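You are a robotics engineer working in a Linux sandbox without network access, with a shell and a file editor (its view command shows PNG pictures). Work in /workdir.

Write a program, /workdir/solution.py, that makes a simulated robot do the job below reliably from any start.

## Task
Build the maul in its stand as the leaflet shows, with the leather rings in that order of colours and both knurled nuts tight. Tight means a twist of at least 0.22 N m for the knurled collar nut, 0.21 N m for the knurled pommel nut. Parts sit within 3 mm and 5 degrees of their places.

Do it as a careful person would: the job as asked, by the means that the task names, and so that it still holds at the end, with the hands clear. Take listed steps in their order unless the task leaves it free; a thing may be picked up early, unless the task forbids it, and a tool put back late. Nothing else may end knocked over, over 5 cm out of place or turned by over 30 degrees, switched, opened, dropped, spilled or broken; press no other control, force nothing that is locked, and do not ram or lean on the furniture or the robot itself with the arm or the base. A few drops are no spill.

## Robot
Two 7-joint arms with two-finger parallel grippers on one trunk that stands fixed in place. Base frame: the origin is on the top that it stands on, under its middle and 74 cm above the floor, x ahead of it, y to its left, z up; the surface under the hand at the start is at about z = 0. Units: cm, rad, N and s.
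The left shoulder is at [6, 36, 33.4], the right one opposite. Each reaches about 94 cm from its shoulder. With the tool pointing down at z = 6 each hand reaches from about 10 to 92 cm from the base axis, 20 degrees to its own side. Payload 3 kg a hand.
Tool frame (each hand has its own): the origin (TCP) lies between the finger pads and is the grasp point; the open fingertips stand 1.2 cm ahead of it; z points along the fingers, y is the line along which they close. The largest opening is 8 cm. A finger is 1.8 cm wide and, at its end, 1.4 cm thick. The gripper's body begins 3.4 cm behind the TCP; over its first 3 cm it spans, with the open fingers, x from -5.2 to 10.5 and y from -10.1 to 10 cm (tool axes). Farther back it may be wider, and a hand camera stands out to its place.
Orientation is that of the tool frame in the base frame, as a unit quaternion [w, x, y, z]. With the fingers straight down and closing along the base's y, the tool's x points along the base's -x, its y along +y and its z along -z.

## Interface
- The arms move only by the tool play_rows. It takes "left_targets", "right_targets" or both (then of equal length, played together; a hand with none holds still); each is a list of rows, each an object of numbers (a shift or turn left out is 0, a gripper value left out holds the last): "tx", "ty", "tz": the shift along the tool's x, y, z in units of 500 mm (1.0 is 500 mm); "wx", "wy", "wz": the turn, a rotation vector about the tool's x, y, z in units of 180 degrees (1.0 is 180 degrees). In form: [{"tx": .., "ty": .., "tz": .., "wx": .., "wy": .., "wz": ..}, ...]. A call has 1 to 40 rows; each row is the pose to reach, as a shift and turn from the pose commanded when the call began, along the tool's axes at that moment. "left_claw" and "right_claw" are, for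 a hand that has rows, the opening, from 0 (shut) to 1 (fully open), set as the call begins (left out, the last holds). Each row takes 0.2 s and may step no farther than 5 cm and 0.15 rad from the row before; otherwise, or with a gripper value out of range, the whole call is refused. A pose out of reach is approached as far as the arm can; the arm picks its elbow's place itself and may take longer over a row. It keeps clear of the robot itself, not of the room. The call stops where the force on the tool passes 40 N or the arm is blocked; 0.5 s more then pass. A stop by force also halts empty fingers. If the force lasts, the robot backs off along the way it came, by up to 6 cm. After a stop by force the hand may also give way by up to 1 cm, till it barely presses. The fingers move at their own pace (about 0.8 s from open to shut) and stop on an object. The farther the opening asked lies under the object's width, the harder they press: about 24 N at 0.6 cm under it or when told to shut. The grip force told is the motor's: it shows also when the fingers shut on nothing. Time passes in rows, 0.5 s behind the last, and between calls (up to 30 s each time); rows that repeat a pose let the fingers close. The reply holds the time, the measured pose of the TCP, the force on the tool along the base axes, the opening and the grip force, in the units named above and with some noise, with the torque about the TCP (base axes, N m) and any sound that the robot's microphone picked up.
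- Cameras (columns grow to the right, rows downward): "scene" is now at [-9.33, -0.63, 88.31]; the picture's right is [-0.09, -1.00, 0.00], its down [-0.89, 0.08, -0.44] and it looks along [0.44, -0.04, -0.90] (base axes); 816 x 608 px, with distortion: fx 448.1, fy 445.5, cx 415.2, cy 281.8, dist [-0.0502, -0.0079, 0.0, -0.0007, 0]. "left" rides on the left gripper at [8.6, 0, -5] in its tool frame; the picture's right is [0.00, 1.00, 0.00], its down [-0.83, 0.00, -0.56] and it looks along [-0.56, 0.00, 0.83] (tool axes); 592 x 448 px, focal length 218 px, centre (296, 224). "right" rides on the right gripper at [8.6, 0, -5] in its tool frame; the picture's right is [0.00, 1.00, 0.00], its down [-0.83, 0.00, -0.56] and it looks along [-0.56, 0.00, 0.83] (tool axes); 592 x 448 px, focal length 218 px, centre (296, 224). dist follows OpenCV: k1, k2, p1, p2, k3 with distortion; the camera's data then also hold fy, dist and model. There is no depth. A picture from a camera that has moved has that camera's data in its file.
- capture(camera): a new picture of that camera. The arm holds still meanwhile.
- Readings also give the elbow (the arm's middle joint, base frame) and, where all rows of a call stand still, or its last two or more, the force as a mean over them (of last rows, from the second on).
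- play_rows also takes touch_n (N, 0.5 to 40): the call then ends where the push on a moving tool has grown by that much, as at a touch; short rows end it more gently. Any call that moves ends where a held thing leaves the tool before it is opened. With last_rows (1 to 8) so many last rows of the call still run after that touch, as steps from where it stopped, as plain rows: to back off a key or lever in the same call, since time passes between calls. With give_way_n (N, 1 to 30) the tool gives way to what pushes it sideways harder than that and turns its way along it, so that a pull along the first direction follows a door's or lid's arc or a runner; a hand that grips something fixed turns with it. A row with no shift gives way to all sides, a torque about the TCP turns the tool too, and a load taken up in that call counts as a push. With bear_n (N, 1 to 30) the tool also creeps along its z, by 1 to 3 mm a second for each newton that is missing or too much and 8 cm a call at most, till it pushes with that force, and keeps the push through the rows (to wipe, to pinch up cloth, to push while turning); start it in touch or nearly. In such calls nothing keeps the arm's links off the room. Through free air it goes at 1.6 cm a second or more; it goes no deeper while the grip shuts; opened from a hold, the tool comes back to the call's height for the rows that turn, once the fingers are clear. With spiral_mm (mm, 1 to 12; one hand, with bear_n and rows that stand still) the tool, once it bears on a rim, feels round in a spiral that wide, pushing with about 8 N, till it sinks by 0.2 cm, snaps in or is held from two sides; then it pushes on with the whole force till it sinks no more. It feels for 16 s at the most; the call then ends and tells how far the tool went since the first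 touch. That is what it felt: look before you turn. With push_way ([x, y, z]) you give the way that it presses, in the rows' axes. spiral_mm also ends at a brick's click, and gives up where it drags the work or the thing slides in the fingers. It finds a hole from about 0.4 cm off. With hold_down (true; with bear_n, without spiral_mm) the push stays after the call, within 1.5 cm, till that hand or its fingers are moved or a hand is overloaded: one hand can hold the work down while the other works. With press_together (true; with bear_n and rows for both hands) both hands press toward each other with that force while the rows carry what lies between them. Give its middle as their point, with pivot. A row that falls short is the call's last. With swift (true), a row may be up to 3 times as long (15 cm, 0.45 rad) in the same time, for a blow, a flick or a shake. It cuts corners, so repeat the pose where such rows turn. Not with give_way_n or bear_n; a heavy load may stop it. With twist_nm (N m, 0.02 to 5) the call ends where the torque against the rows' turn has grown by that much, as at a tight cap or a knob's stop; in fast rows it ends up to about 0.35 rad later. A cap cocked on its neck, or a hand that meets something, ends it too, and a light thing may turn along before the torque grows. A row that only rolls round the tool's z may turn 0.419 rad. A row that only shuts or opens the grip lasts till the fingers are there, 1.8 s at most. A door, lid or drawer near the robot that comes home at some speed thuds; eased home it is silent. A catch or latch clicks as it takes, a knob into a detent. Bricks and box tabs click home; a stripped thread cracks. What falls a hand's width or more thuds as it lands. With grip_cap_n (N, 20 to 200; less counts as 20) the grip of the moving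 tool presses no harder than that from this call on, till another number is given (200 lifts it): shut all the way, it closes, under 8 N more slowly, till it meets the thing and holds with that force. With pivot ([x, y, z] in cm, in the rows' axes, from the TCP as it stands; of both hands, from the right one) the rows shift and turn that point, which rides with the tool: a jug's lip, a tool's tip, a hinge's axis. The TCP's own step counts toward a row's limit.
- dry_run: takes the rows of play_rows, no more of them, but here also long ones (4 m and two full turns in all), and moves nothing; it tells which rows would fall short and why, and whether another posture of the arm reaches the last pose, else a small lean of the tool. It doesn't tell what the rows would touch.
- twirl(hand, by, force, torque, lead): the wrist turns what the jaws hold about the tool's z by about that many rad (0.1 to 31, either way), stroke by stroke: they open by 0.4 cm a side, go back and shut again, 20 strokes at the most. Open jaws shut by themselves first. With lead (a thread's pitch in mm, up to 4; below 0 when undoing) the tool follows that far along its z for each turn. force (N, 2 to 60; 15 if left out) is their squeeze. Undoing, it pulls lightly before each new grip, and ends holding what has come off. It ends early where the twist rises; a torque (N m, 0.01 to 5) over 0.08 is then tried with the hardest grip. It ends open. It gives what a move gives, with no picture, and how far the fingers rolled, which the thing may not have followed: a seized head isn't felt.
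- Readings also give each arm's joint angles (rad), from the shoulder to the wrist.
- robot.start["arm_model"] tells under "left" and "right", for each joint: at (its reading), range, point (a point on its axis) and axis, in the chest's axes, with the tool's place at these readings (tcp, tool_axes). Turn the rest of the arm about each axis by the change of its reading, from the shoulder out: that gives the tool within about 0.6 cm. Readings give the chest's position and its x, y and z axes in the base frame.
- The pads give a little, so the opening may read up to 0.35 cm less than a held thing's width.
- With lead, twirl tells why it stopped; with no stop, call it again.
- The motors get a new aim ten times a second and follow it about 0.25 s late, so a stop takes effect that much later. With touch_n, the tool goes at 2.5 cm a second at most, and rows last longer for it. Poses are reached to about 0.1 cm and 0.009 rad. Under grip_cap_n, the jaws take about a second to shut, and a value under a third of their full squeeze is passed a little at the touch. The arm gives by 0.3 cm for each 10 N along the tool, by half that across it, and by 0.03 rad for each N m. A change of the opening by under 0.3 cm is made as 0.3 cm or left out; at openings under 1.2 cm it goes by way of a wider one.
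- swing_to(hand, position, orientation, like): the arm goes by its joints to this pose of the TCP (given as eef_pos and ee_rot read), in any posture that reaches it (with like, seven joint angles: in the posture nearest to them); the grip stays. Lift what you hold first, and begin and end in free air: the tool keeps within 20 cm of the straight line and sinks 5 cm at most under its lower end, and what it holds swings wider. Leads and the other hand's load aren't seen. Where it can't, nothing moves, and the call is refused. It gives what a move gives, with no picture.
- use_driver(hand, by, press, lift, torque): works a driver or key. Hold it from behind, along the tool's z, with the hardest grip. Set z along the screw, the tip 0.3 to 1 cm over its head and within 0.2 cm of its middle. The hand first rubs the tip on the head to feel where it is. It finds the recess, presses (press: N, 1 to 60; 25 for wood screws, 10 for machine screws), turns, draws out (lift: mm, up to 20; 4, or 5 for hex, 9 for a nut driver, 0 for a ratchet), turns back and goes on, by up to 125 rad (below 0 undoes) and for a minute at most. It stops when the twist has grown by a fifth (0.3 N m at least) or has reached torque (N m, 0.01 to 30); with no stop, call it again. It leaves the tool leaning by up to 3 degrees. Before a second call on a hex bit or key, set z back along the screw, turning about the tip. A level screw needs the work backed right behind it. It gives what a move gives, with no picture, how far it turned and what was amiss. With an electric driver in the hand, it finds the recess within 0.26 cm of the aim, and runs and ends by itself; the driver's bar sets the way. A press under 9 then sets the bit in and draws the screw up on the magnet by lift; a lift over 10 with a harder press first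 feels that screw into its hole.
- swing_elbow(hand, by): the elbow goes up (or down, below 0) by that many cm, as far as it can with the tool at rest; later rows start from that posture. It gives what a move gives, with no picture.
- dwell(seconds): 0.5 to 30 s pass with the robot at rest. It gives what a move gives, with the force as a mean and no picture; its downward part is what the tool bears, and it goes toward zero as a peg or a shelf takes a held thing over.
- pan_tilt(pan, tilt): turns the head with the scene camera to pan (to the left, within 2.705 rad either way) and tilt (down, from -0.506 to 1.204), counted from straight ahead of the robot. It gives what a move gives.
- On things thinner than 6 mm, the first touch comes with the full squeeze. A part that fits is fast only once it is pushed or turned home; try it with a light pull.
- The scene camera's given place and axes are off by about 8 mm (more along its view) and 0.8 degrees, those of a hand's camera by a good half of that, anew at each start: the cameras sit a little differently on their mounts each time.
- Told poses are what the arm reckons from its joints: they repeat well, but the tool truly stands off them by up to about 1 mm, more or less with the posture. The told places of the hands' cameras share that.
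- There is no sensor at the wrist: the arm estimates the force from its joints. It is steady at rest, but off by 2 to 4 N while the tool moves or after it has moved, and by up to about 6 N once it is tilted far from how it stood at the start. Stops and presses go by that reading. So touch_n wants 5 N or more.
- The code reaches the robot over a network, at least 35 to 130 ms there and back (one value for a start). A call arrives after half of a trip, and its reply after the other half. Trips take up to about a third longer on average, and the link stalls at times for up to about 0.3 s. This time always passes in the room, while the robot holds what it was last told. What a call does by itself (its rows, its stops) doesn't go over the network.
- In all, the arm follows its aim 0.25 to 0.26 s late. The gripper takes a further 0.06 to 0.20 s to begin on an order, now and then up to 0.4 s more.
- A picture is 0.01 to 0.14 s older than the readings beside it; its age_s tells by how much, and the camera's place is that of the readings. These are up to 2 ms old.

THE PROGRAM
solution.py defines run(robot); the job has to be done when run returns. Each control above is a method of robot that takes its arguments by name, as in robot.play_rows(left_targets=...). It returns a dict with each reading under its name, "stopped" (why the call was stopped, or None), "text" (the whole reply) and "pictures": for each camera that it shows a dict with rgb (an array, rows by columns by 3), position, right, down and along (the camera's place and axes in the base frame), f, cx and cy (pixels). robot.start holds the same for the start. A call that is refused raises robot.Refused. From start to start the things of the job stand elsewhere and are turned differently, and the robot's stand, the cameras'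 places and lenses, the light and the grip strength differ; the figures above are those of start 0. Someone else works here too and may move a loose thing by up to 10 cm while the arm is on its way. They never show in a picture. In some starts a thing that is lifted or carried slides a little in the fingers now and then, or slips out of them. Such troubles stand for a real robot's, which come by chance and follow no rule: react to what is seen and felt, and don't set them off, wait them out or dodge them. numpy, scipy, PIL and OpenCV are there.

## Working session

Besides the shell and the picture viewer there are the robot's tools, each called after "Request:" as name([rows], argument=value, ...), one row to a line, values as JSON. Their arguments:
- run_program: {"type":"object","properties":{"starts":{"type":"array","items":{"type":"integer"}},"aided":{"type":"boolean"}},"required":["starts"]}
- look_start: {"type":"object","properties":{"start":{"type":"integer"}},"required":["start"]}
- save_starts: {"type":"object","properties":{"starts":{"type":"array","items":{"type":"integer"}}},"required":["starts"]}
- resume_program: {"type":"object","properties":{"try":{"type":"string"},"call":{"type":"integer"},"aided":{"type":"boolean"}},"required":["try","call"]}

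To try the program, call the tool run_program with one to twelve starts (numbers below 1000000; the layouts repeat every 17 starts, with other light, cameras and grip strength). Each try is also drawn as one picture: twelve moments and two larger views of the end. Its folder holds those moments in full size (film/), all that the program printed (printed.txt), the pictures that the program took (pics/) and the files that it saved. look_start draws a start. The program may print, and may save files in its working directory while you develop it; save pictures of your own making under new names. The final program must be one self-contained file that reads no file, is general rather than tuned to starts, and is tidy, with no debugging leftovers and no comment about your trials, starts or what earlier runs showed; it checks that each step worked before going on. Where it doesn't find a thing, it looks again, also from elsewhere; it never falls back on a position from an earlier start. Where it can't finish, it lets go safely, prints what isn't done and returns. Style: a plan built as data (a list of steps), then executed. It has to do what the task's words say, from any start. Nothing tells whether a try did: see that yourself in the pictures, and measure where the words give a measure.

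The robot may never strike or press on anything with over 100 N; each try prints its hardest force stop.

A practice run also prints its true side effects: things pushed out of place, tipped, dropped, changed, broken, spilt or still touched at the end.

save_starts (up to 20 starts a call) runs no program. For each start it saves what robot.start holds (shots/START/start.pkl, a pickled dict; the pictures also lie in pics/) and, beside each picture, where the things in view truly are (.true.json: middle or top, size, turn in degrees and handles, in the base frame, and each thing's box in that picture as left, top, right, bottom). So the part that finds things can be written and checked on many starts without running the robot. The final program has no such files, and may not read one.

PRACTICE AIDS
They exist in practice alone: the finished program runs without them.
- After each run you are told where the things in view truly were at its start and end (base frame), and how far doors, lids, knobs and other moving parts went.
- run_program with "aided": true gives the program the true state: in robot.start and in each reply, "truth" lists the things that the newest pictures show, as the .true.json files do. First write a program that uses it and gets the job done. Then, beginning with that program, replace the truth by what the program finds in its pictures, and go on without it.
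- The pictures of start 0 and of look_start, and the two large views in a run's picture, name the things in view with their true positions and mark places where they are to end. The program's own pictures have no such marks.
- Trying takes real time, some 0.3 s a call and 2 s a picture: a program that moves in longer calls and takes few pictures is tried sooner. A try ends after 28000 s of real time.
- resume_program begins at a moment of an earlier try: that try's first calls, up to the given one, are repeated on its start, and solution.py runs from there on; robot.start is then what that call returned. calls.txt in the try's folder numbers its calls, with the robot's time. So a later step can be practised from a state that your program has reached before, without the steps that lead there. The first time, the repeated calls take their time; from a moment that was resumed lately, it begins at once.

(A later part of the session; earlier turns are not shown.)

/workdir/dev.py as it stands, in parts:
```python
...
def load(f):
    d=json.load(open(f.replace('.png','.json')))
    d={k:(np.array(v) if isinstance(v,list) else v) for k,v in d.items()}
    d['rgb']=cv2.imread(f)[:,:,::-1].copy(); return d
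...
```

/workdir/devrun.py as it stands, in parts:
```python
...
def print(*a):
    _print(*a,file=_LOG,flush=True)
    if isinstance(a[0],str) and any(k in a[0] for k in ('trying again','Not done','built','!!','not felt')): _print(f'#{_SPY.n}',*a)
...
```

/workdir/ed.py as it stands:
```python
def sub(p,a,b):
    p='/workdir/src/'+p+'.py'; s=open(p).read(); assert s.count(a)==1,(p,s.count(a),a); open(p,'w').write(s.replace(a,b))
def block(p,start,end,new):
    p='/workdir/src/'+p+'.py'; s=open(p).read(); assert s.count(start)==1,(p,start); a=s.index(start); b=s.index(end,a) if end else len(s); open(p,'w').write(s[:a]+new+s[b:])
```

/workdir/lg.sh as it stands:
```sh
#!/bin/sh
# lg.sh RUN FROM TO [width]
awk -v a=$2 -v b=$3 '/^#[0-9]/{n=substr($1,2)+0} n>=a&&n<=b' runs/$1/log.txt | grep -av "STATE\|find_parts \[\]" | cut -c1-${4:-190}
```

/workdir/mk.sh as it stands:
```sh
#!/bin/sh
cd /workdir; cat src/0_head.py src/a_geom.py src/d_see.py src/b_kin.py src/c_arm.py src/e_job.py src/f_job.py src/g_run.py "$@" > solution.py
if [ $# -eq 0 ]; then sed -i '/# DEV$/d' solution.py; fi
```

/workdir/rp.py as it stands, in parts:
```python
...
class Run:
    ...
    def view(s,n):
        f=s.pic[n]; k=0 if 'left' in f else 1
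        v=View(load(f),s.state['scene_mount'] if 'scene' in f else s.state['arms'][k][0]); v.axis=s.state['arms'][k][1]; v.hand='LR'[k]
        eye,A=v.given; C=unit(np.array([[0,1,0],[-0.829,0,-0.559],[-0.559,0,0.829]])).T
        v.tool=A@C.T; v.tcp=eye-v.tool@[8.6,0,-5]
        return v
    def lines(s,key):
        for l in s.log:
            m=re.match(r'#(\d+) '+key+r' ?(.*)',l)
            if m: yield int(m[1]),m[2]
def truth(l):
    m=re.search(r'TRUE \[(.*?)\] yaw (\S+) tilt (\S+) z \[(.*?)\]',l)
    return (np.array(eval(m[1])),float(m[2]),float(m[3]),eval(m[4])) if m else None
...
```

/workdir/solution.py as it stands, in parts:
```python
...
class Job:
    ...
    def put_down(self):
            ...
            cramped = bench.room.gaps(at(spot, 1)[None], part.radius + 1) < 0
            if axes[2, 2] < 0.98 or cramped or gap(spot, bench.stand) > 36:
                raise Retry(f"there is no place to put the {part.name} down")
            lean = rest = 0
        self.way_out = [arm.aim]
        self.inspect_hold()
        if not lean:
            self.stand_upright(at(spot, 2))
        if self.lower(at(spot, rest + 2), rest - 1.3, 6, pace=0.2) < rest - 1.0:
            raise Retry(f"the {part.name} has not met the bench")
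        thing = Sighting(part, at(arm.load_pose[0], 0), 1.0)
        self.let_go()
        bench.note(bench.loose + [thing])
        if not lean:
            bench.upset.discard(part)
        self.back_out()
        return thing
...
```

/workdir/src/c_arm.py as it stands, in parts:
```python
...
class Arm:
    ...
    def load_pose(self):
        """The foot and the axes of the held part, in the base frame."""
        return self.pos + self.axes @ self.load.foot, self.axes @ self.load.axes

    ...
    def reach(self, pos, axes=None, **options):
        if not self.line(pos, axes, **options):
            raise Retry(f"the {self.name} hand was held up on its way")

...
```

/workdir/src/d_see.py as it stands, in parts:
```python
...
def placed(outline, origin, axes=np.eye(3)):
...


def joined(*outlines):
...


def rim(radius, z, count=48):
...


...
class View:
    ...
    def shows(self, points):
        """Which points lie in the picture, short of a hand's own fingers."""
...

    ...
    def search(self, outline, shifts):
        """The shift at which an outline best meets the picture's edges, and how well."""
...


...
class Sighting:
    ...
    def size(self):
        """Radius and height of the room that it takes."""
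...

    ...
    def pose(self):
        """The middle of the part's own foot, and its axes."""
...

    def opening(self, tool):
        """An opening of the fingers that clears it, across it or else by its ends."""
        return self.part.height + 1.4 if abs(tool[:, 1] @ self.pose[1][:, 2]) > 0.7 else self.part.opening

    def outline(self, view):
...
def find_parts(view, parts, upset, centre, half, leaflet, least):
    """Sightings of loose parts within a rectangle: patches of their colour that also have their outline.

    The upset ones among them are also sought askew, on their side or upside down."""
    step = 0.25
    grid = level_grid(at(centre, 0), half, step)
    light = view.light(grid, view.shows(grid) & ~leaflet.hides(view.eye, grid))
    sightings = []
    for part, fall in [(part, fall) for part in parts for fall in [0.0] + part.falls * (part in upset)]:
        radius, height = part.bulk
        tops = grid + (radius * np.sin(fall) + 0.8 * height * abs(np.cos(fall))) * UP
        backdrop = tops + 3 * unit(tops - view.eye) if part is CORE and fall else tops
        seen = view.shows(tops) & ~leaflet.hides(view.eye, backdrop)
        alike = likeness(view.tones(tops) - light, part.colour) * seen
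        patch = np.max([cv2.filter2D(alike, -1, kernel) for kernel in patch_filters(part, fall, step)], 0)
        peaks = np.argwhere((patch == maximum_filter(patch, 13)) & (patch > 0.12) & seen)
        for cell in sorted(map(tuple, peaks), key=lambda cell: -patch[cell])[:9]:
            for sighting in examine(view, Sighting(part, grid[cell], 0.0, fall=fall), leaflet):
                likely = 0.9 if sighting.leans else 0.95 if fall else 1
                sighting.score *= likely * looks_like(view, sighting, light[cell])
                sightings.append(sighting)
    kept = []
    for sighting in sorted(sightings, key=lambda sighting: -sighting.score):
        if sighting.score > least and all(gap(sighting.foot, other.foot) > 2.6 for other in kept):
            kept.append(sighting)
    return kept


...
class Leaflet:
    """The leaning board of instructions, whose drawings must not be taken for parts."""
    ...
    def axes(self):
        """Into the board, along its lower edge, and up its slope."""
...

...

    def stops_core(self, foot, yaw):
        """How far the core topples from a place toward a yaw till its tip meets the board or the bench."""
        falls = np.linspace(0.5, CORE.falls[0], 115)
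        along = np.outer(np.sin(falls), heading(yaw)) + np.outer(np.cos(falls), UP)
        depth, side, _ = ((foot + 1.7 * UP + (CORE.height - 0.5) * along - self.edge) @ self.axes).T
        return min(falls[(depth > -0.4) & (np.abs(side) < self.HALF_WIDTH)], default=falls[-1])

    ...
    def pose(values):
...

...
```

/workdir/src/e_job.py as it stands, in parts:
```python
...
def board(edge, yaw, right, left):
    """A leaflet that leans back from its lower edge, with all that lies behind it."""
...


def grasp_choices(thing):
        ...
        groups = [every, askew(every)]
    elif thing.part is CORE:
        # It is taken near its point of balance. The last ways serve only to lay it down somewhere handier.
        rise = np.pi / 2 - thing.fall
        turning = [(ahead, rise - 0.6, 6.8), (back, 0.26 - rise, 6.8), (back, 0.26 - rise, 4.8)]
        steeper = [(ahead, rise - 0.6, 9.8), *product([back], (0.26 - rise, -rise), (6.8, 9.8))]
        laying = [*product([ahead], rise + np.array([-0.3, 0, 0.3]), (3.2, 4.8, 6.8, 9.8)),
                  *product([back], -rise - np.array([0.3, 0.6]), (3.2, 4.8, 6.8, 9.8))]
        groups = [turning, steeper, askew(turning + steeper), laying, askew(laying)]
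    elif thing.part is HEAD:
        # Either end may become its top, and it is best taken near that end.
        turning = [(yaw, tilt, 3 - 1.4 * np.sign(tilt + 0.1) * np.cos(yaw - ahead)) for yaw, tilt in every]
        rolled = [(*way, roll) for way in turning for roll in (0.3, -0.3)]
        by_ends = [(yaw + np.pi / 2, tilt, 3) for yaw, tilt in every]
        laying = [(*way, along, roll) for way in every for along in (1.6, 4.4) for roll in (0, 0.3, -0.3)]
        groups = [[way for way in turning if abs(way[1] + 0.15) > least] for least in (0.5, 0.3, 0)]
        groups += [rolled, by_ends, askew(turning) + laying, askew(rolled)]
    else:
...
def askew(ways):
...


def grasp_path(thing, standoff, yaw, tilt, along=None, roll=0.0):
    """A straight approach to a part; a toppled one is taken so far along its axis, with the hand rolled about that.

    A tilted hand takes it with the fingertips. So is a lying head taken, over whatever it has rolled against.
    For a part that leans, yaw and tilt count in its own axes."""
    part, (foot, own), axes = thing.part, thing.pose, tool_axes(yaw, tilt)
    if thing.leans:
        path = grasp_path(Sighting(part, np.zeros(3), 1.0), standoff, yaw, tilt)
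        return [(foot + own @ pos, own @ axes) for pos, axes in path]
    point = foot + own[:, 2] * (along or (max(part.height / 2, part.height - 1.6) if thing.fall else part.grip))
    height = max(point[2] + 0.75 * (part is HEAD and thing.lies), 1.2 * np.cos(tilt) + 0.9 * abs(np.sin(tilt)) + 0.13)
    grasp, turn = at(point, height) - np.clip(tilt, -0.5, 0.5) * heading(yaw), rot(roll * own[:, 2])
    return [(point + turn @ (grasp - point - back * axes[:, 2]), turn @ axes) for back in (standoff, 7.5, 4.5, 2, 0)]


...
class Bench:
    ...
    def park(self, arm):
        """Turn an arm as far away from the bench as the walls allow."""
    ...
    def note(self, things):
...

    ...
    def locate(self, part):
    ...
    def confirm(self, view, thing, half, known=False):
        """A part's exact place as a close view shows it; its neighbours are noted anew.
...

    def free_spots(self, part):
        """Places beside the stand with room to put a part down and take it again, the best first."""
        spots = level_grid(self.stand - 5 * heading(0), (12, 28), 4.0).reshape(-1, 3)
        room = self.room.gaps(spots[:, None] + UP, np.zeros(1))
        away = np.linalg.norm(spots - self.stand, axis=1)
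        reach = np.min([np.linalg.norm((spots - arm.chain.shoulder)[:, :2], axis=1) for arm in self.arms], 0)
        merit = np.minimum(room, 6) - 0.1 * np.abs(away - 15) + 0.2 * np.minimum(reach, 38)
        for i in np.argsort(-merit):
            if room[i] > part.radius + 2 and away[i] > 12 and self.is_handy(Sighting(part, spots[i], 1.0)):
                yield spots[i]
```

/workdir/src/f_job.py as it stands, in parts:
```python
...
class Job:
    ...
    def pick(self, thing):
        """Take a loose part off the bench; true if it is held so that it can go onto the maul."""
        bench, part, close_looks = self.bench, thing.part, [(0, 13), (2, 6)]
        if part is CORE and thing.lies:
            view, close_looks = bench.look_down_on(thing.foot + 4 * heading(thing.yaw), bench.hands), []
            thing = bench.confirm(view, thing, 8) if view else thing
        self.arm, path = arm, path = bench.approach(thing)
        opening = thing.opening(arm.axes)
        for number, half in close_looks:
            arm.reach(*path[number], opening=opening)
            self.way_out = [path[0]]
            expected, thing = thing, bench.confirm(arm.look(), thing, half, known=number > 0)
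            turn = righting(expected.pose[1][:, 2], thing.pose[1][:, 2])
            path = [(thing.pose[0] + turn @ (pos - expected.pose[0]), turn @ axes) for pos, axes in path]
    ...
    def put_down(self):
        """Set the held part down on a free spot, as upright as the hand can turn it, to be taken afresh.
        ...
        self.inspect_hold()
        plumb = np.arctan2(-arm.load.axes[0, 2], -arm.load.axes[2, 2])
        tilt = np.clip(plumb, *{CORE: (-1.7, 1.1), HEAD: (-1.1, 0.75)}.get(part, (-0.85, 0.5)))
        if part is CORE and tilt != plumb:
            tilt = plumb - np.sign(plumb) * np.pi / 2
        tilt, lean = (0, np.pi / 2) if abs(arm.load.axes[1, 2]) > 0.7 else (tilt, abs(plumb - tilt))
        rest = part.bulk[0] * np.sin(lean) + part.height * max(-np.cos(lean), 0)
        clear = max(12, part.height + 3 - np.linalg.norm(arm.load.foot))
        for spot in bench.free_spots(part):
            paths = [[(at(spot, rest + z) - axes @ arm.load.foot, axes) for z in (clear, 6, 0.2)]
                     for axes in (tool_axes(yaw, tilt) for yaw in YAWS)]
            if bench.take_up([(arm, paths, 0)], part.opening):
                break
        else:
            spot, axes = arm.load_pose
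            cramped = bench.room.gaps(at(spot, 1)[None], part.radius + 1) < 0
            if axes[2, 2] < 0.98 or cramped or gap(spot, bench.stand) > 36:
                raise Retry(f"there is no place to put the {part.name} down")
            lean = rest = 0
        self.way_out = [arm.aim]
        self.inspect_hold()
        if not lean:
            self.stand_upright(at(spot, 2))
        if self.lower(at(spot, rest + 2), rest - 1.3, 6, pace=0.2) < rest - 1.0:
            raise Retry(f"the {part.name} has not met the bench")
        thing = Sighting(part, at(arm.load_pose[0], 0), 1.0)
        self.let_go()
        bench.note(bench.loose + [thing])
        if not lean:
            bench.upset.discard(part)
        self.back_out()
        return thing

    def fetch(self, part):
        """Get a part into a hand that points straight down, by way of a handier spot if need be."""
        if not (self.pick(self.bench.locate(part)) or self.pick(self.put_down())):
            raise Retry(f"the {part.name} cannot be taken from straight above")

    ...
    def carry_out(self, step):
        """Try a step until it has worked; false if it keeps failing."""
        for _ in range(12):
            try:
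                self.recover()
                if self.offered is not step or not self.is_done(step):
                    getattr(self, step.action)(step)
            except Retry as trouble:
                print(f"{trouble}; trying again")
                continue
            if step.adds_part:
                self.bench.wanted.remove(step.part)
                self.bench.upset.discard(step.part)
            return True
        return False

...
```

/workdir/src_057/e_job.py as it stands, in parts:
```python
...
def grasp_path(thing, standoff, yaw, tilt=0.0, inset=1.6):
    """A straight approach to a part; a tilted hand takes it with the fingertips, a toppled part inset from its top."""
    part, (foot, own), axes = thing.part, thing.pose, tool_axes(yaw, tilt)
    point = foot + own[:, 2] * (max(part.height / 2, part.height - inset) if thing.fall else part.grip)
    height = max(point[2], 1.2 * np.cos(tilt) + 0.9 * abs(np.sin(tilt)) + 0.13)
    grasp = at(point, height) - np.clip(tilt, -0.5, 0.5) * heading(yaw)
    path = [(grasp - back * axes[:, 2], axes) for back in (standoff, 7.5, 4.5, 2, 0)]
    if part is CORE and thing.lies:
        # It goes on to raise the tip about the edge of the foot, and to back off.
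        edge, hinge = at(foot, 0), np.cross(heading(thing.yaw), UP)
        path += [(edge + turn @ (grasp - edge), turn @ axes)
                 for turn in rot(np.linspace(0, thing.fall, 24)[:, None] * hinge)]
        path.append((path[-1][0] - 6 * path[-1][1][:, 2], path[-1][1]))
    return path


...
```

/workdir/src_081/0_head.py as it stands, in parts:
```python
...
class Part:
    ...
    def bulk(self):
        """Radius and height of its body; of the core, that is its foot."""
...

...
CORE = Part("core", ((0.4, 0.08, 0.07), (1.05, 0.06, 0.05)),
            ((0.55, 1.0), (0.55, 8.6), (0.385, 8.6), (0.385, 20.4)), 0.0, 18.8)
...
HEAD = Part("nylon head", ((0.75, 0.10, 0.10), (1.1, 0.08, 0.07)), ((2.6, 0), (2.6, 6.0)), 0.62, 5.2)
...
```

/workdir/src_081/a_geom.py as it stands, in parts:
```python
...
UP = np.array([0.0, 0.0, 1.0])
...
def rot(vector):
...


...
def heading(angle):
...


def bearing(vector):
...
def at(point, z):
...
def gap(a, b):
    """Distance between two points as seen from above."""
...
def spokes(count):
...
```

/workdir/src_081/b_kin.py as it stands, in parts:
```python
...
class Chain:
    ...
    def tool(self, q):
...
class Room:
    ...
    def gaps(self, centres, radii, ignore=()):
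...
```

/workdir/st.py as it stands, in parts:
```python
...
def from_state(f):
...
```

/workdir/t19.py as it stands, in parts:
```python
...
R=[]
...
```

```bash
cd /workdir && ./lg.sh 083_start11 250 297 210 | tail -14; echo; ./lg.sh 083_start13 404 450 230 | head -14; echo;  ./lg.sh 083_start15 371 420 230 | head -14
```

```text
#252 509.5 play_ r [28.36, -9.97, 16.84] F [0.4, -1.8, -0.5] w 6.59 heard: thud
#260 ODD [('nylon head', [27.7, -16.5, 2.6], 90)]
#260 find_parts [('nylon', [27.7, -16.6], 0.67, 0.67, 1.6), ('nylon', [52.3, 11.3], 0.6, -0.01, np.float64(1.0))]
#267 retry: the nylon head is not where it was seen
#274 find_parts [('nylon', [27.7, -16.6], 0.67, 0.68, 1.6), ('nylon', [51.1, 29.6], 0.57, 0.01, np.float64(1.0))]
#274 retry: no hand can get at the nylon head
#276 find_parts [('nylon', [27.6, -16.6], 0.67, 0.67, 1.6), ('nylon', [51.1, 29.6], 0.57, 0.01, np.float64(1.0))]
#292 find_parts [('nylon', [27.7, -16.6], 0.74, 0.67, 1.6)]
#295 find_parts [('nylon', [53.9, 30.5], 0.63, -0.0, 1.6), ('nylon', [53.8, 22.6], 0.63, 0.0, 1.6)]

#410 ODD [('knurled pommel nut', [32.5, -11.6, 1.1], 180)]
#410 find_parts [('pomme', [32.4, -11.7], 0.79, 0.0, 3.1)]
#417 find_parts [('pomme', [32.4, -11.6], 0.68, 0.0, 3.1)]
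#417 sharpen pommel nut [ 32.39 -11.54   0.  ] 0.0 0.68 fall 3.14 TRUE [32.5, -11.6, 1.1] yaw 6.0 tilt 180 z [0.0, 2.2]
#420 find_parts [('pomme', [32.4, -11.5], 0.61, 0.0, 3.1)]
#420 sharpen pommel nut [ 32.39 -11.54   0.  ] 0.0 0.61 fall 3.14 TRUE [32.5, -11.6, 1.1] yaw 6.0 tilt 180 z [0.0, 2.2]
#425 find_held pommel nut foot [ 32.32 -11.49   2.19] intool [-0.72 -0.08 -0.24] lean [26.4  0.1] yaw 180.0 TRUE [32.5, -11.6, 1.1] yaw 6.0 tilt 180 z [0.0, 2.2]
#427 ODD [('knurled pommel nut', [36.0, -11.6, 8.3], 180)]
#427 find_held pommel nut foot [ 35.8  -11.52   9.41] intool [-0.72 -0.07 -0.25] lean [25.5  0.1] yaw -180.0 TRUE [36.0, -11.6, 8.3] yaw 6.0 tilt 180 z [7.2, 9.4]
#430 ODD [('knurled pommel nut', [33.9, -7.3, 13.7], 105)]
#430 find_held pommel nut foot [34.87 -7.72 13.72] intool [-0.85 -0.2  -0.15] lean [23.6  0.1] yaw -14.4 TRUE [33.9, -7.3, 13.7] yaw -173.0 tilt 105 z [12.0, 15.5]
#432 973.3 play_ r [34.33, -7.2, 2.07] F [-0.4, -2.6, 0.8] w 2.73 stopped in row 19 (right hand): the force on the tool changed by as much as was asked; the commanded pose now lies on the row's line, as far along as the tool got
#443 ODD [('knurled pommel nut', [34.4, -7.4, 1.4], 90)]
#443 find_parts [('pomme', [34.5, -7.4], 0.59, 1.47, np.float64(0.5))]

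#377 ODD [('maul core', [50.2, 30.4, 1.1], 94), ('nylon head', [45.9, -20.2, 2.6], 90)]
#377 find_parts [('nylon', [45.8, -20.3], 0.68, 1.81, 1.6), ('nylon', [52.8, 5.2], 0.57, 0.0, np.float64(1.0))]
#384 retry: the nylon head is not where it was seen
#391 find_parts [('nylon', [45.8, -20.3], 0.68, 1.82, 1.6), ('nylon', [50.9, 25.9], 0.57, 3.34, np.float64(0.7)), ('nylon', [52.8, 5.3], 0.57, 0.0, np.float64(1.0))]
#399 find_parts [('core', [48.7, 20.9], 0.71, 1.4, np.float64(1.6))]
#399 retry: the nylon head is not where it was seen
#407 find_parts [('nylon', [45.8, -20.3], 0.69, 1.82, 1.6), ('nylon', [51.0, 23.2], 0.61, -0.08, np.float64(1.0)), ('nylon', [50.9, 25.9], 0.57, 3.34, np.float64(0.7))]
#407 retry: no hand can get at the nylon head
#409 find_parts [('nylon', [45.8, -20.3], 0.69, 1.82, 1.6), ('nylon', [50.9, 25.9], 0.57, 3.33, np.float64(0.7)), ('nylon', [52.8, 5.2], 0.56, 0.01, np.float64(1.0))]
#409 retry: no hand can get at the nylon head
#411 find_parts [('nylon', [45.8, -20.3], 0.69, 1.81, 1.6), ('nylon', [51.0, 23.1], 0.62, 6.2, np.float64(1.0)), ('nylon', [50.9, 25.9], 0.57, 3.33, np.float64(0.7)), ('nylon', [52.8, 5.2], 0.56, 0.01, np.float64(1.0))]
```

```bash
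cd /workdir && ./lg.sh 083_start13 444 560 200 | head -24; cat > t91.py <<'EOF'
from rp import *
import sys
ims=[]
for a in sys.argv[1:]:
    r,n=a.split(':'); R=Run(r); n=int(n); n=max(k for k in R.pic if k<=n)
    ims.append(cv2.resize(R.view(n).rgb,(592,448))[:330,80:512])
cv2.imwrite('v/a.png',np.hstack(ims)[...,::-1].clip(0,255).astype(np.uint8))
EOF
python3 t91.py 083_start4:362 083_start11:267 083_start15:384 083_start13:450
```

```text
#449 find_parts [('pomme', [34.4, -7.5], 0.65, 2.89, 1.6)]
#449 retry: the pommel nut is not where it was seen
#454 find_parts [('pomme', [34.4, -7.5], 0.65, 2.88, 1.6)]
#454 sharpen pommel nut [34.41 -7.47  0.  ] 165.3 0.65 fall 1.57 TRUE [34.4, -7.4, 1.4] yaw -104.0 tilt 90 z [-0.4, 3.2]
#457 find_parts [('pomme', [34.4, -7.5], 0.55, 2.89, 1.6)]
#457 sharpen pommel nut [34.41 -7.45  0.  ] 166.2 0.55 fall 1.57 TRUE [34.4, -7.4, 1.4] yaw -104.0 tilt 90 z [-0.4, 3.2]
#462 ODD [('knurled pommel nut', [34.4, -7.5, 1.4], 89)]
#462 find_held pommel nut foot [35.46 -7.74  1.39] intool [-0.82 -0.05 -0.07] lean [55.5  0. ] yaw 166.4 TRUE [34.4, -7.5, 1.4] yaw -100.0 tilt 89 z [-0.4, 3.2]
#464 ODD [('knurled pommel nut', [36.4, -7.9, 9.1], 89)]
#464 find_held pommel nut foot [37.49 -8.15  9.17] intool [-0.81 -0.03 -0.12] lean [55.4  0. ] yaw 166.5 TRUE [36.4, -7.9, 9.1] yaw -100.0 tilt 89 z [7.3, 10.9]
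#467 ODD [('knurled pommel nut', [34.3, -6.8, 13.7], 55)]
#467 find_held pommel nut foot [34.95 -7.56 13.68] intool [-0.45 -0.04 -0.48] lean [53.7  0. ] yaw 135.5 TRUE [34.3, -6.8, 13.7] yaw -74.0 tilt 55 z [11.7, 15.8]
#469 1044.3 play_ l [34.53, -7.03, 1.7] F [1.5, -0.7, 2.6] w 2.7 stopped in row 15 (left hand): the force on the tool changed by as much as was asked; the commanded pose now lies on the row's line, as
#476 ODD [('knurled pommel nut', [33.5, -6.4, 1.4], 90)]
#476 find_parts [('pomme', [33.3, -6.3], 0.61, 0.0, 0.0)]
#476 retry: the pommel nut is not where it was seen
#481 find_parts [('pomme', [33.4, -6.4], 0.62, 2.25, 1.6)]
#481 retry: the pommel nut is not where it was seen
#486 find_parts [('pomme', [33.4, -6.4], 0.64, 2.32, 1.6)]
#486 sharpen pommel nut [33.39 -6.39  0.  ] 132.0 0.64 fall 1.57 TRUE [33.5, -6.4, 1.4] yaw -139.0 tilt 90 z [-0.5, 3.3]
#489 find_parts [('pomme', [33.4, -6.4], 0.67, 2.28, 1.6)]
#489 sharpen pommel nut [33.39 -6.38  0.  ] 130.4 0.67 fall 1.57 TRUE [33.5, -6.4, 1.4] yaw -139.0 tilt 90 z [-0.5, 3.3]
#494 ODD [('knurled pommel nut', [33.3, -6.5, 1.4], 90)]
#494 find_held pommel nut foot [33.98 -7.26  1.39] intool [ 0.76  0.03 -0.04] lean [-55.4   0. ] yaw 130.2 TRUE [33.3, -6.5, 1.4] yaw -139.0 tilt 90 z [-0.5, 3.3]
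```

View /workdir/v/a.png

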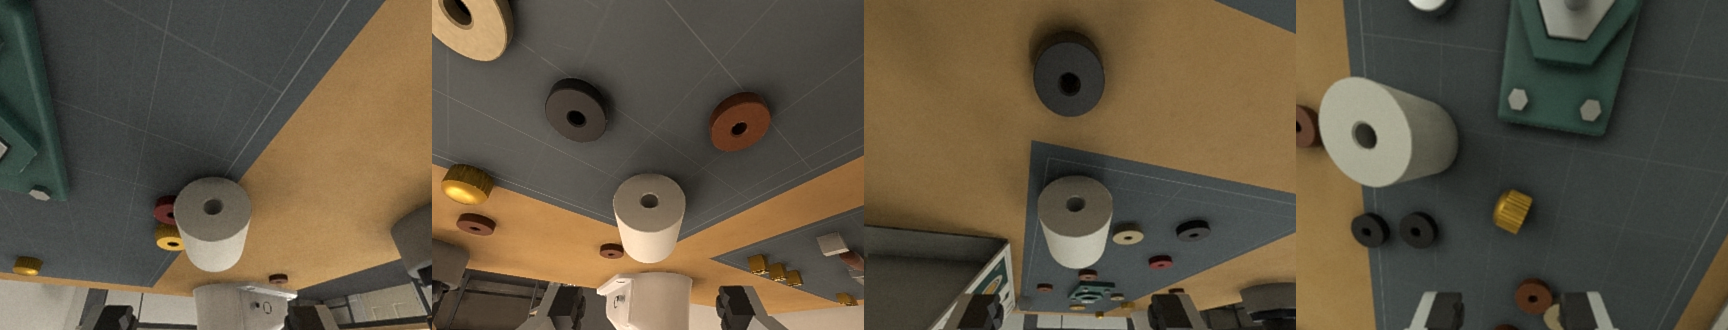

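```bash
cd /workdir && cat > e20.py <<'EOF'
from ed import *
sub('f_job','''        if part is CORE and thing.lies:
            view, close_looks''','''        if part in (CORE, HEAD) and thing.lies:
            view, close_looks''')
sub('f_job','bench.confirm(view, thing, 8) if view','bench.confirm(view, thing, 13) if view')
sub('d_see','''        return self.part.height + 1.4 if abs(tool[:, 1] @ self.pose[1][:, 2]) > 0.7 else self.part.opening
''','''        return self.part.opening + 0.8 * (abs(tool[:, 1] @ self.pose[1][:, 2]) > 0.7)
''')
sub('d_see','''    def stops_core(self, foot, yaw):
''','''    def admits(self, thing):
        """Whether a part can be where it seems to be without passing through the board."""
        radius, height = thing.part.bulk
        points, _ = placed(joined(rim(radius, 0), rim(radius, height)), *thing.pose)
        depth, side, _ = ((points - self.edge) @ self.axes).T
        return not ((depth > 0.8) & (np.abs(side) < self.HALF_WIDTH - 1)).any()

    def stops_core(self, foot, yaw):
''')
sub('d_see','''                likely = 0.9 if sighting.leans else 0.95 if fall else 1
''','''                likely = leaflet.admits(sighting) * (0.9 if sighting.leans else 0.95) if fall else 1
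''')
sub('e_job','''        groups = [turning, steeper, askew(turning + steeper), laying, askew(laying)]
''','''        by_foot = list(product((ahead + np.pi / 2, back + np.pi / 2), [0], [0.5], (0, 0.3, -0.3, 0.6, -0.6)))
        groups = [turning, steeper, askew(turning + steeper), laying, askew(laying)] + [by_foot] * (abs(rise) < 0.1)
''')
sub('e_job','''    A tilted hand takes it with the fingertips. So is a lying head taken, over whatever it has rolled against.
    For a part that leans, yaw and tilt count in its own axes."""''','''    A tilted hand takes it with the fingertips. So is a lying head taken, over whatever it has rolled against,
    and a fallen core's foot, over its shank. For a part that leans, yaw and tilt count in its own axes."""''')
sub('e_job','''    height = max(point[2] + 0.75 * (part is HEAD and thing.lies), 1.2 * np.cos(tilt) + 0.9 * abs(np.sin(tilt)) + 0.13)
''','''    over = 0.75 * (part is HEAD) + 1.9 * (part is CORE and along < 1) if thing.lies else 0
    height = max(point[2] + over, 1.2 * np.cos(tilt) + 0.9 * abs(np.sin(tilt)) + 0.13)
''')
sub('e_job','''    def free_spots(self, part):
        """Places beside the stand with room to put a part down and take it again, the best first."""
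''','''    def free_spots(self, part, upright):
        """Places beside the stand with room to put a part down and take it again, the best first.

        If it is not put down upright, the hand will want room to lean as well."""
''')
sub('e_job','''        room = self.room.gaps(spots[:, None] + UP, np.zeros(1))
''','''        room, headroom = (self.room.gaps(spots[:, None] + z * UP, np.zeros(1)) for z in (1, 14))
''')
sub('e_job','''        for i in np.argsort(-merit):
''','''        for i in np.argsort(-merit - (0 if upright else 0.5 * headroom)):
''')
sub('f_job','bench.free_spots(part):','bench.free_spots(part, not lean):')
sub('f_job','''        thing = Sighting(part, at(arm.load_pose[0], 0), 1.0)
''','''        foot, axes = arm.load_pose
        thing = Sighting(part, at(foot + part.bulk[1] / 2 * axes[:, 2], 0), 1.0)
        if lean > 1.3:
            thing.yaw, thing.fall = bearing(axes[:, 2]), np.pi / 2
''')
sub('f_job','''        if not (self.pick(self.bench.locate(part)) or self.pick(self.put_down())):
''','''        if not (self.pick(self.bench.locate(part)) or any(self.pick(self.put_down()) for _ in range(2))):
''')
sub('f_job','for _ in range(12):','for _ in range(16):')
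EOF
python3 e20.py; sed -i 's/\[by_foot\] \* (abs(rise) < 0.1)/[by_foot] * int(rise < 0.1)/' src/e_job.py; awk 'length>120' src/*.py
cat > t95.py <<'EOF'
"""finder on lying heads / cores in far views of a drop run"""
from rp import *
import sys,collections
part={'head':HEAD,'core':CORE}[sys.argv[2]]; c=collections.Counter()
for d in sorted(glob.glob(f'runs/{sys.argv[1]}_start*'))[int(sys.argv[3])::2]:
    R=Run(d[5:]); L=Leaflet(*R.state['leaflet']); odd=dict(R.lines('ODD')); fp=dict(R.lines('find_parts')); done=collections.Counter()
    held=[n for n,l in R.lines('find_held') if l.startswith(part.name)]
    for n in sorted(fp):
        k=[m for m in odd if m<=n and part.name in odd[m]]
        if not k or n not in R.pic or any(max(k)<=h<=n for h in held): continue
        t=[x for x in eval(odd[max(k)]) if part.name in x[0]][0]; p=np.array(t[1])
        if not 20<t[2]<160 or p[2]>9: continue
        v=R.view(n); scene='scene' in R.pic[n]
        if v.eye[2]<30 or not v.shows(p+3*spokes(8)).all() or gap(p,v.eye)>25 and not scene: continue
        done[scene,tuple(p)]+=1
        if done[scene,tuple(p)]>(1 if scene else 4): continue
        S=find_parts(v,[part],{part},R.state['stand']+[-1,-3,0] if scene else p,(38,46) if scene else 13,L,0.45)
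        mid=lambda s:s.pose[0]+s.pose[1][:,2]*part.height/2
        good=[s for s in S if gap(mid(s),p)<1.2]; bad=[s for s in S if s not in good and s.score>.55]
        ok=bool(good) and good[0].score>.55; c['scene' if scene else 'hand',ok]+=1; c['phantoms']+=len(bad)
        if not ok or bad or good[0].score<.62: print(d[14:],n,'S' if scene else 'H',t[1:],[(round(float(s.score),2),round(float(s.fall),1)) for s in good],[(s.foot[:2].round(1).tolist(),round(float(s.score),2),round(float(s.fall),1)) for s in bad],flush=True)
print(c)
EOF
export OMP_NUM_THREADS=1 OPENBLAS_NUM_THREADS=1; (python3 t95.py 083 head 0 > v/s1.txt 2>&1 & python3 t95.py 083 head 1 > v/s2.txt 2>&1; wait); cat v/s1.txt v/s2.txt | cut -c1-200
```

```text
7 311 S ([41.3, 1.8, 3.3], 82) [(0.75, 1.6)] [([47.6, 24.4], 0.55, 1.0)]
7 355 H ([41.3, 1.8, 3.3], 82) [(0.61, 1.2)] []
Counter({('scene', np.True_): 10, ('hand', np.True_): 9, 'phantoms': 1})
16 446 S ([26.3, 71.5, 2.6], 90) [] []
5 331 S ([26.9, 6.8, 2.5], 90) [(0.78, 1.6)] [([49.0, 8.7], 0.56, 1.0)]
Counter({('scene', np.True_): 13, ('hand', np.True_): 3, 'phantoms': 1, ('scene', False): 1})
```

```bash
cd /workdir; cat > t96.py <<'EOF'
"""offline: whole fetch of cores lying along the leaflet"""
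from t90 import *
from builtins import print as _p
import time
rng=np.random.default_rng(int(sys.argv[1])); c=collections.Counter()
for d in sorted(glob.glob('runs/083_start*'))[int(sys.argv[1])::2]:
  m=re.search(r'#(\d+) STATE done 2\n',open(d+'/log.txt').read())
  for k in range(3):
    job,b=from_state(f'{d}/state_{m[1]}.pkl'); base=[t for t in b.loose if t.part is not CORE]; b.note(base)
    for a in b.arms: b.park(a)
    for _ in range(999):
        p=b.leaflet.edge+rot(b.leaflet.yaw*UP)@[-rng.uniform(1.3,7),rng.uniform(-22,22),0]; yaw=rng.choice([-1,1])*(np.pi/2-rng.uniform(0,(b.leaflet.edge[0]-p[0]-.3)/20))+b.leaflet.yaw
        if all(gap(p+s*heading(yaw),t.foot)>t.part.radius+(2 if s==0 else .5) for t in base for s in range(20)): break
    th=Sighting(CORE,at(p,0),1,yaw,b.leaflet.stops_core(at(p,0),yaw)); b.note(base+[th]); t=time.time(); LOG.clear()
    job.lower=lambda target,lowest,*a,**k:(job.arm.reach(at(target,lowest+1.3)-job.arm.axes@job.arm.load.foot),lowest+1.3)[1]
    H=[]; pk=job.pick
    def pick(t):
        r=pk(t); H.append((job.arm.load.foot.round(0).tolist(),(t.foot-b.stand)[:2].round(0).tolist())); return r
    job.pick=pick
    try: job.fetch(CORE); r='ok'
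    except Retry as e: r=str(e)[:30]
    c[r]+=1; _p(d[14:],round(p[0]-b.leaflet.edge[0],1),round(yaw,2),round(th.fall,2),r,H,round(time.time()-t),flush=True)
_p(c)
EOF
export OMP_NUM_THREADS=1 OPENBLAS_NUM_THREADS=1; (timeout 560 python3 t96.py 0 > v/s1.txt 2>&1 & timeout 560 python3 t96.py 1 > v/s2.txt 2>&1; wait); cat v/s1.txt v/s2.txt | sed 's/\.0\b//g' | cut -c1-170
```

```text
0 -5.9 -1.4 1.64 ok [([0, 0, 2], [9, 18]), ([-5, 0, 1], [-9, -12]), ([0, 0, 19], [-9, -12])] 14
0 -5.5 1.36 1.64 ok [([0, -0, 2], [10, 2]), ([-7, -0, 2], [-9, -12]), ([0, 0, 19], [-9, -12])] 14
0 -1.3 1.57 1.64 ok [([-10, 0, 3], [14, 16]), ([0, -0, 19], [-9, -12])] 5
11 -5.5 -1.43 1.64 ok [([6, 0, 4], [10, -7]), ([-0, 0, 19], [-17, -4])] 5
11 -3 1.57 1.64 ok [([-0, -0, 2], [12, 3]), ([-7, 0, 2], [7, -24]), ([-0, 0, 19], [-17, -4])] 14
11 -3.1 1.44 1.64 ok [([-0, -0, 2], [12, 6]), ([-7, 0, 2], [7, -24]), ([-0, -0, 19], [-17, -4])] 13
13 -1.6 -1.56 1.64 ok [([-0, 0, 2], [14, -9]), ([-7, -0, 2], [7, -28]), ([0, 0, 19], [-9, -8])] 13
13 -3.9 1.56 1.64 ok [([8, 0, 6], [12, 11]), ([0, 0, 19], [-9, -8])] 5
13 -3.6 -1.56 1.64 ok [([8, -0, 6], [12, -15]), ([0, 0, 19], [-9, -8])] 7
15 -5.4 -1.3 1.63 ok [([0, 0, 2], [10, 19]), ([-5, -0, 1], [-9, -12]), ([-0, -0, 19], [-9, -12])] 14
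15 -7.5 -1.27 1.64 ok [([-3, 0, -1], [8, 20]), ([-5, 0, 1], [-9, -12]), ([-0, -0, 19], [-9, -12])] 14
15 -3.9 1.43 1.64 ok [([-0, -0, 2], [12, 11]), ([-7, 0, 2], [-9, -12]), ([-0, 0, 19], [-9, -12])] 13
4 -2.2 1.51 1.64 ok [([-0, -0, 2], [11, 0]), ([-5, -0, 1], [3, 12]), ([-0, -0, 19], [3, 12])] 14
4 -6.3 -1.47 1.64 ok [([-0, 0, 2], [7, 8]), ([-5, 0, 1], [3, 12]), ([0, -0, 19], [3, 12])] 14
4 -5.6 1.59 1.64 ok [([0, -0, 2], [8, -5]), ([-7, -0, 2], [3, 12]), ([-0, -0, 19], [3, 12])] 13
7 -5.9 -1.45 1.64 ok [([-7, 0, 2], [8, -18]), ([-0, 0, 19], [7, 12])] 4
7 -1.9 -1.52 1.64 ok [([-0, 0, 2], [13, -4]), ([-5, -0, 1], [7, 12]), ([-0, -0, 19], [-17, -4])] 15
7 -4.8 -1.54 1.64 ok [([8, -0, 6], [10, -8]), ([0, 0, 19], [7, 12])] 5
Counter({'ok': 18})
1 -3.7 -1.43 1.64 ok [([-0, 0, 2], [12, 15]), ([-5, 0, 1], [3, -20]), ([-0, 0, 19], [7, 12])] 14
1 -3.2 -1.48 1.64 ok [([-0, 0, 2], [12, -8]), ([-10, -0, -0], [3, -20]), ([-0, -0, 19], [7, 12])] 15
1 -3.6 -1.47 1.64 ok [([-0, 0, 2], [12, -3]), ([-10, -0, -0], [3, -20]), ([-0, 0, 19], [7, 12])] 15
12 -4.2 -1.39 1.64 ok [([0, 0, 2], [9, -4]), ([-5, 0, 1], [-5, -20]), ([0, -0, 19], [-5, -20])] 14
12 -3 1.54 1.64 ok [([0, -0, 2], [11, 1]), ([-5, 0, 1], [-5, -20]), ([0, -0, 19], [-5, -20])] 14
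12 -2.2 -1.47 1.64 ok [([0, 0, 2], [11, -7]), ([-5, -0, 1], [-5, -20]), ([0, 0, 19], [-5, -20])] 14
14 -2.9 -1.42 1.64 the core cannot be taken from  [([0, 0, 2], [12, -4]), ([3, 0, 0], [7, 12]), ([3, -0, 0], [7, 12])] 23
14 -5.5 1.52 1.64 the core cannot be taken from  [([0, -0, 2], [10, -1]), ([3, -0, -0], [7, 12]), ([3, 0, 0], [7, 12])] 19
14 -2.7 -1.53 1.64 the core cannot be taken from  [([-0, 0, 2], [12, 18]), ([-3, 0, -1], [7, 12]), ([-7, -0, -0], [7, 12])] 21
16 -2.1 1.57 1.64 ok [([0, -0, 2], [9, 7]), ([-7, -0, 2], [-9, 24]), ([0, -0, 19], [-9, 24])] 9
16 -3.9 -1.4 1.64 ok [([8, 0, 6], [8, -10]), ([-0, 0, 19], [-9, 24])] 7
16 -6.6 1.59 1.64 ok [([0, -0, 2], [5, 9]), ([-7, -0, 2], [-9, 24]), ([0, -0, 19], [-9, 24])] 10
5 -6.6 1.45 1.64 ok [([6, 0, 4], [9, 12]), ([-0, 0, 19], [7, -12])] 5
5 -2.3 1.53 1.64 ok [([-0, -0, 2], [14, -26]), ([-5, 0, 1], [7, -12]), ([-0, -0, 19], [7, -12])] 12
5 -5.8 1.54 1.64 ok [([-10, 0, 3], [10, 11]), ([-0, 0, 19], [7, -12])] 6
8 -2.1 -1.51 1.64 ok [([-0, 0, 2], [13, -1]), ([-7, 0, -0], [3, 20]), ([-0, -0, 19], [7, 20])] 16
8 -4.1 1.47 1.64 ok [([0, -0, 2], [11, -21]), ([-5, 0, 1], [3, 20]), ([-0, 0, 19], [7, 20])] 14
8 -3 1.57 1.64 ok [([0, -0, 2], [12, 12]), ([-5, 0, 1], [3, 20]), ([-0, 0, 19], [7, 20])] 15
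Counter({'ok': 15, 'the core cannot be taken from ': 3})
```

```bash
cd /workdir && python3 - <<'EOF'
from ed import *
sub('e_job','for z in (1, 14))','for z in (1, 11))')
sub('e_job','''        room, headroom = (self.room.gaps(spots[:, None] + z * UP, np.zeros(1)) for z in (1, 11))
''','''        low = ["stand", *(thing for thing in self.loose if thing.size[1] < 7)]
        room, headroom = (self.room.gaps(spots[:, None] + UP, np.zeros(1), ignore) for ignore in ((), low))
''')
sub('e_job','(0 if upright else 0.5 * headroom)','(0 if upright else 0.5 * np.minimum(headroom, 18))')
EOF
sed -i "s/for d in sorted(glob.glob('runs\/083_start\*'))\[int(sys.argv\[1\])::2\]:/for d in [f'runs\/083_start{n}' for n in sys.argv[2:]]:/" t96.py
export OMP_NUM_THREADS=1 OPENBLAS_NUM_THREADS=1; (timeout 560 python3 t96.py 0 14 1 8 4 > v/s1.txt 2>&1 & timeout 560 python3 t96.py 1 14 16 7 12 > v/s2.txt 2>&1; wait); cat v/s1.txt v/s2.txt | sed 's/\.0\b//g' | cut -c1-170 | grep -v "^[147][26]\? .* ok"
```

```text
14 -6.4 -1.36 1.64 ok [([0, 0, 2], [9, 15]), ([-5, -0, 1], [-1, -16]), ([0, -0, 19], [-1, -16])] 14
14 -5.5 1.38 1.64 ok [([0, -0, 2], [10, -1]), ([-5, 0, 1], [-1, -16]), ([0, 0, 19], [-1, -16])] 15
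14 -1.7 1.59 1.64 ok [([-10, -0, 3], [13, 13]), ([0, -0, 19], [7, 12])] 5
8 -4 1.41 1.64 ok [([-5, -0, 1], [11, 22]), ([-0, 0, 19], [7, 20])] 5
8 -5.4 1.5 1.64 ok [([-0, -0, 2], [10, 6]), ([-7, -0, 2], [-13, -12]), ([-0, 0, 19], [7, 20])] 15
8 -2.3 1.54 1.64 ok [([-0, -0, 2], [13, 10]), ([-7, -0, -0], [-5, 20]), ([-0, -0, 19], [7, 20])] 16
Counter({'ok': 12})
14 -4.7 -1.34 1.63 ok [([0, 0, 2], [10, 17]), ([-5, -0, 1], [-1, -16]), ([0, -0, 19], [-1, -16])] 15
14 -3 -1.43 1.64 ok [([0, 0, 2], [12, -6]), ([-5, -0, 1], [-1, -16]), ([0, -0, 19], [-1, -16])] 15
14 -3.7 -1.42 1.64 ok [([0, 0, 2], [12, -1]), ([-5, 0, 1], [-1, -16]), ([0, 0, 19], [-1, -16])] 14
Counter({'ok': 12})
```

```bash
cd /workdir && grep -a -n "40 N\|passed\|leant\|blocked" runs/083_start*/log.txt | cut -c1-260 | head -5; n=$(grep -a "has not met" runs/083_start16/log.txt | head -1 | sed 's/#\([0-9]*\).*/\1/'); ./lg.sh 083_start16 $((n-24)) $n 200 | tail -14
```

```text
runs/083_start1/log.txt:82:#260 545.6 play_ l [42.85, 15.23, 5.45] F [-2.5, 1.1, -1.9] w 6.63 stopped in row 1 (left hand): the force on the tool passed its limit at 40 N (the readings are from after the stop); the commanded pose is now the measured one
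#446 find_parts [('nylon', [48.1, 58.1], 0.57, 1.72, 1.6)]
#448 find_parts [('nylon', [26.4, 71.5], 0.7, 1.84, 1.6)]
#452 find_parts [('nylon', [26.4, 71.3], 0.81, 1.83, 1.6)]
#452 sharpen nylon head [26.42 71.32  0.  ] 105.1 0.81 fall 1.57 TRUE [26.3, 71.5, 2.6] yaw -165.0 tilt 90 z [-0.8, 6.0]
#455 find_parts [('nylon', [26.4, 71.3], 0.6, 1.82, 1.6)]
#455 sharpen nylon head [26.39 71.26  0.  ] 104.5 0.6 fall 1.57 TRUE [26.3, 71.5, 2.6] yaw -165.0 tilt 90 z [-0.8, 6.0]
#460 find_held nylon head foot [27.27 67.89  2.75] intool [-4.49  0.06  2.89] lean [52.2 -0. ] yaw -75.6 TRUE [26.3, 71.5, 2.6] yaw -165.0 tilt 90 z [-0.8, 6.0]
#462 ODD [('nylon head', [25.4, 74.9, 9.8], 90)]
#462 find_held nylon head foot [26.44 71.36  9.68] intool [-4.36  0.07  3.09] lean [51.2  0. ] yaw 100.9 TRUE [25.4, 74.9, 9.8] yaw -165.0 tilt 90 z [6.4, 13.1]
#465 ODD [('nylon head', [27.0, 68.6, 15.6], 179)]
#465 find_held nylon head foot [27.01 68.47 11.33] intool [-4.94  0.03  3.46] lean [50.8 -0. ] yaw -120.4 TRUE [27.0, 68.6, 15.6] yaw -53.0 tilt 179 z [12.6, 18.7]
#467 retry: the nylon head has not met the bench
```

```bash
cd /workdir && ./lg.sh 083_start1 250 268 220 | grep -v ODD | tail -7; grep -a "^25[7-9] \|^26[01] " runs/083_start1/calls.txt | cut -c1-200;  ./lg.sh 083_start16 468 480 200 | head -4; cat > t97.py <<'EOF'
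from rp import *
for d in sorted(glob.glob('runs/083_start*')):
    R=Run(d[5:]); out=[]
    for n,l in R.lines('find_held'):
        t=truth(l)
        if t and l.startswith('nylon'):
            lean=float(re.search(r'lean \[\s*(\S+)',l)[1]); z=float(re.search(r'foot \[(.*?)\]',l)[1].split()[2])
            if abs(lean)>20 and (t[2]<40 or t[2]>140): out.append((n,round(lean),round(z-(t[0][2]-3*abs(np.cos(np.radians(t[2])))),1),t[2]))
    print(d[14:],[tuple(map(float,o)) for o in out])
EOF
python3 t97.py | sed 's/\.0\b//g'
```

```text
#257 find_held nylon head foot [42.8  16.72 12.37] intool [-5.18  0.02  1.09] lean [57.3 -0. ] yaw -90.2 TRUE [42.9, 15.2, 15.8] yaw 46.0 tilt 27 z [11.5, 20.2]
#259 544.5 play_ l [42.86, 15.25, 5.45] F [-1.4, 0.6, -0.7] w 5.05 stopped in row 22 (left hand): the force on the tool changed by as much as was asked; the commanded pose now lies on the row's line, as far along as the 
#260 545.6 play_ l [42.85, 15.23, 5.45] F [-2.5, 1.1, -1.9] w 6.63 stopped in row 1 (left hand): the force on the tool passed its limit at 40 N (the readings are from after the stop); the commanded pose is now the measur
#265 find_parts [('nylon', [42.9, 16.2], 0.78, 0.0, 0.0), ('nylon', [54.9, 16.3], 0.54, 1.6, 1.6), ('nylon', [51.1, 10.6], 0.52, 0.0, np.float64(1.0)), ('nylon', [53.7, 9.9], 0.48, 1.52, 1.6)]
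#265 sharpen nylon head [42.83 16.26  0.  ] -0.0 0.78 fall 0.0 TRUE [42.9, 16.2, 3.0] yaw 61.0 tilt 0 z [0.0, 6.0]
#268 find_parts [('nylon', [42.8, 16.2], 0.78, 0.0, 0.0)]
#268 sharpen nylon head [42.86 16.24  0.  ] -0.0 0.78 fall 0.0 TRUE [42.9, 16.2, 3.0] yaw 61.0 tilt 0 z [0.0, 6.0]
257 536.6 s capture
258 539.4 s play_rows
259 544.5 s play_rows
260 545.6 s play_rows
261 547.4 s play_rows
#469 ODD [('nylon head', [27.0, 68.5, 15.6], 179)]
#469 find_held nylon head foot [26.98 68.41 11.3 ] intool [-4.96  0.02  3.49] lean [50.7 -0. ] yaw -120.4 TRUE [27.0, 68.5, 15.6] yaw -53.0 tilt 179 z [12.6, 18.7]
#472 ODD [('nylon head', [27.0, 68.6, 16.3], 178)]
#472 find_held nylon head foot [27.   68.55 12.29] intool [-4.68 -0.02  3.36] lean [50.7 -0. ] yaw -120.2 TRUE [27.0, 68.6, 16.3] yaw -52.0 tilt 178 z [13.2, 19.4]
0 []
1 [(257, 57, -0.8, 27), (330, 55, 0.5, 168)]
11 []
12 [(270, 51, -0.1, 179)]
13 [(251, 51, -0.4, 1), (301, 52, -0.2, 179), (351, 55, 0.4, 12)]
14 [(267, 57, -0.4, 27), (359, 52, 0.7, 1), (411, -55, -0, 148)]
15 []
16 [(290, -21, 0.1, 5), (338, -39, 0.1, 3), (381, 48, 0, 0), (383, 47, -0.3, 0), (386, 48, 0.2, 2), (465, 51, -1.3, 179), (469, 51, -1.3, 179), (472, 51, -1, 178)]
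4 [(285, 51, -0.3, 179), (328, 52, 0.7, 179)]
5 []
7 []
8 [(241, 52, 0.1, 2)]
```

```bash
cd /workdir && python3 - <<'EOF'
from ed import *
sub('f_job','rest - 1.3, 6, pace=0.2) < rest - 1.0:','rest - 2.3, 6, pace=0.2) < rest - 2.0:')
EOF
sed -i 's/lowest+1.3/lowest+2.3/g' t96.py t89.py; sh mk.sh devrun.py drop.py; python3 -c "import ast;ast.parse(open('solution.py').read())"
```

```text
(no output)
```

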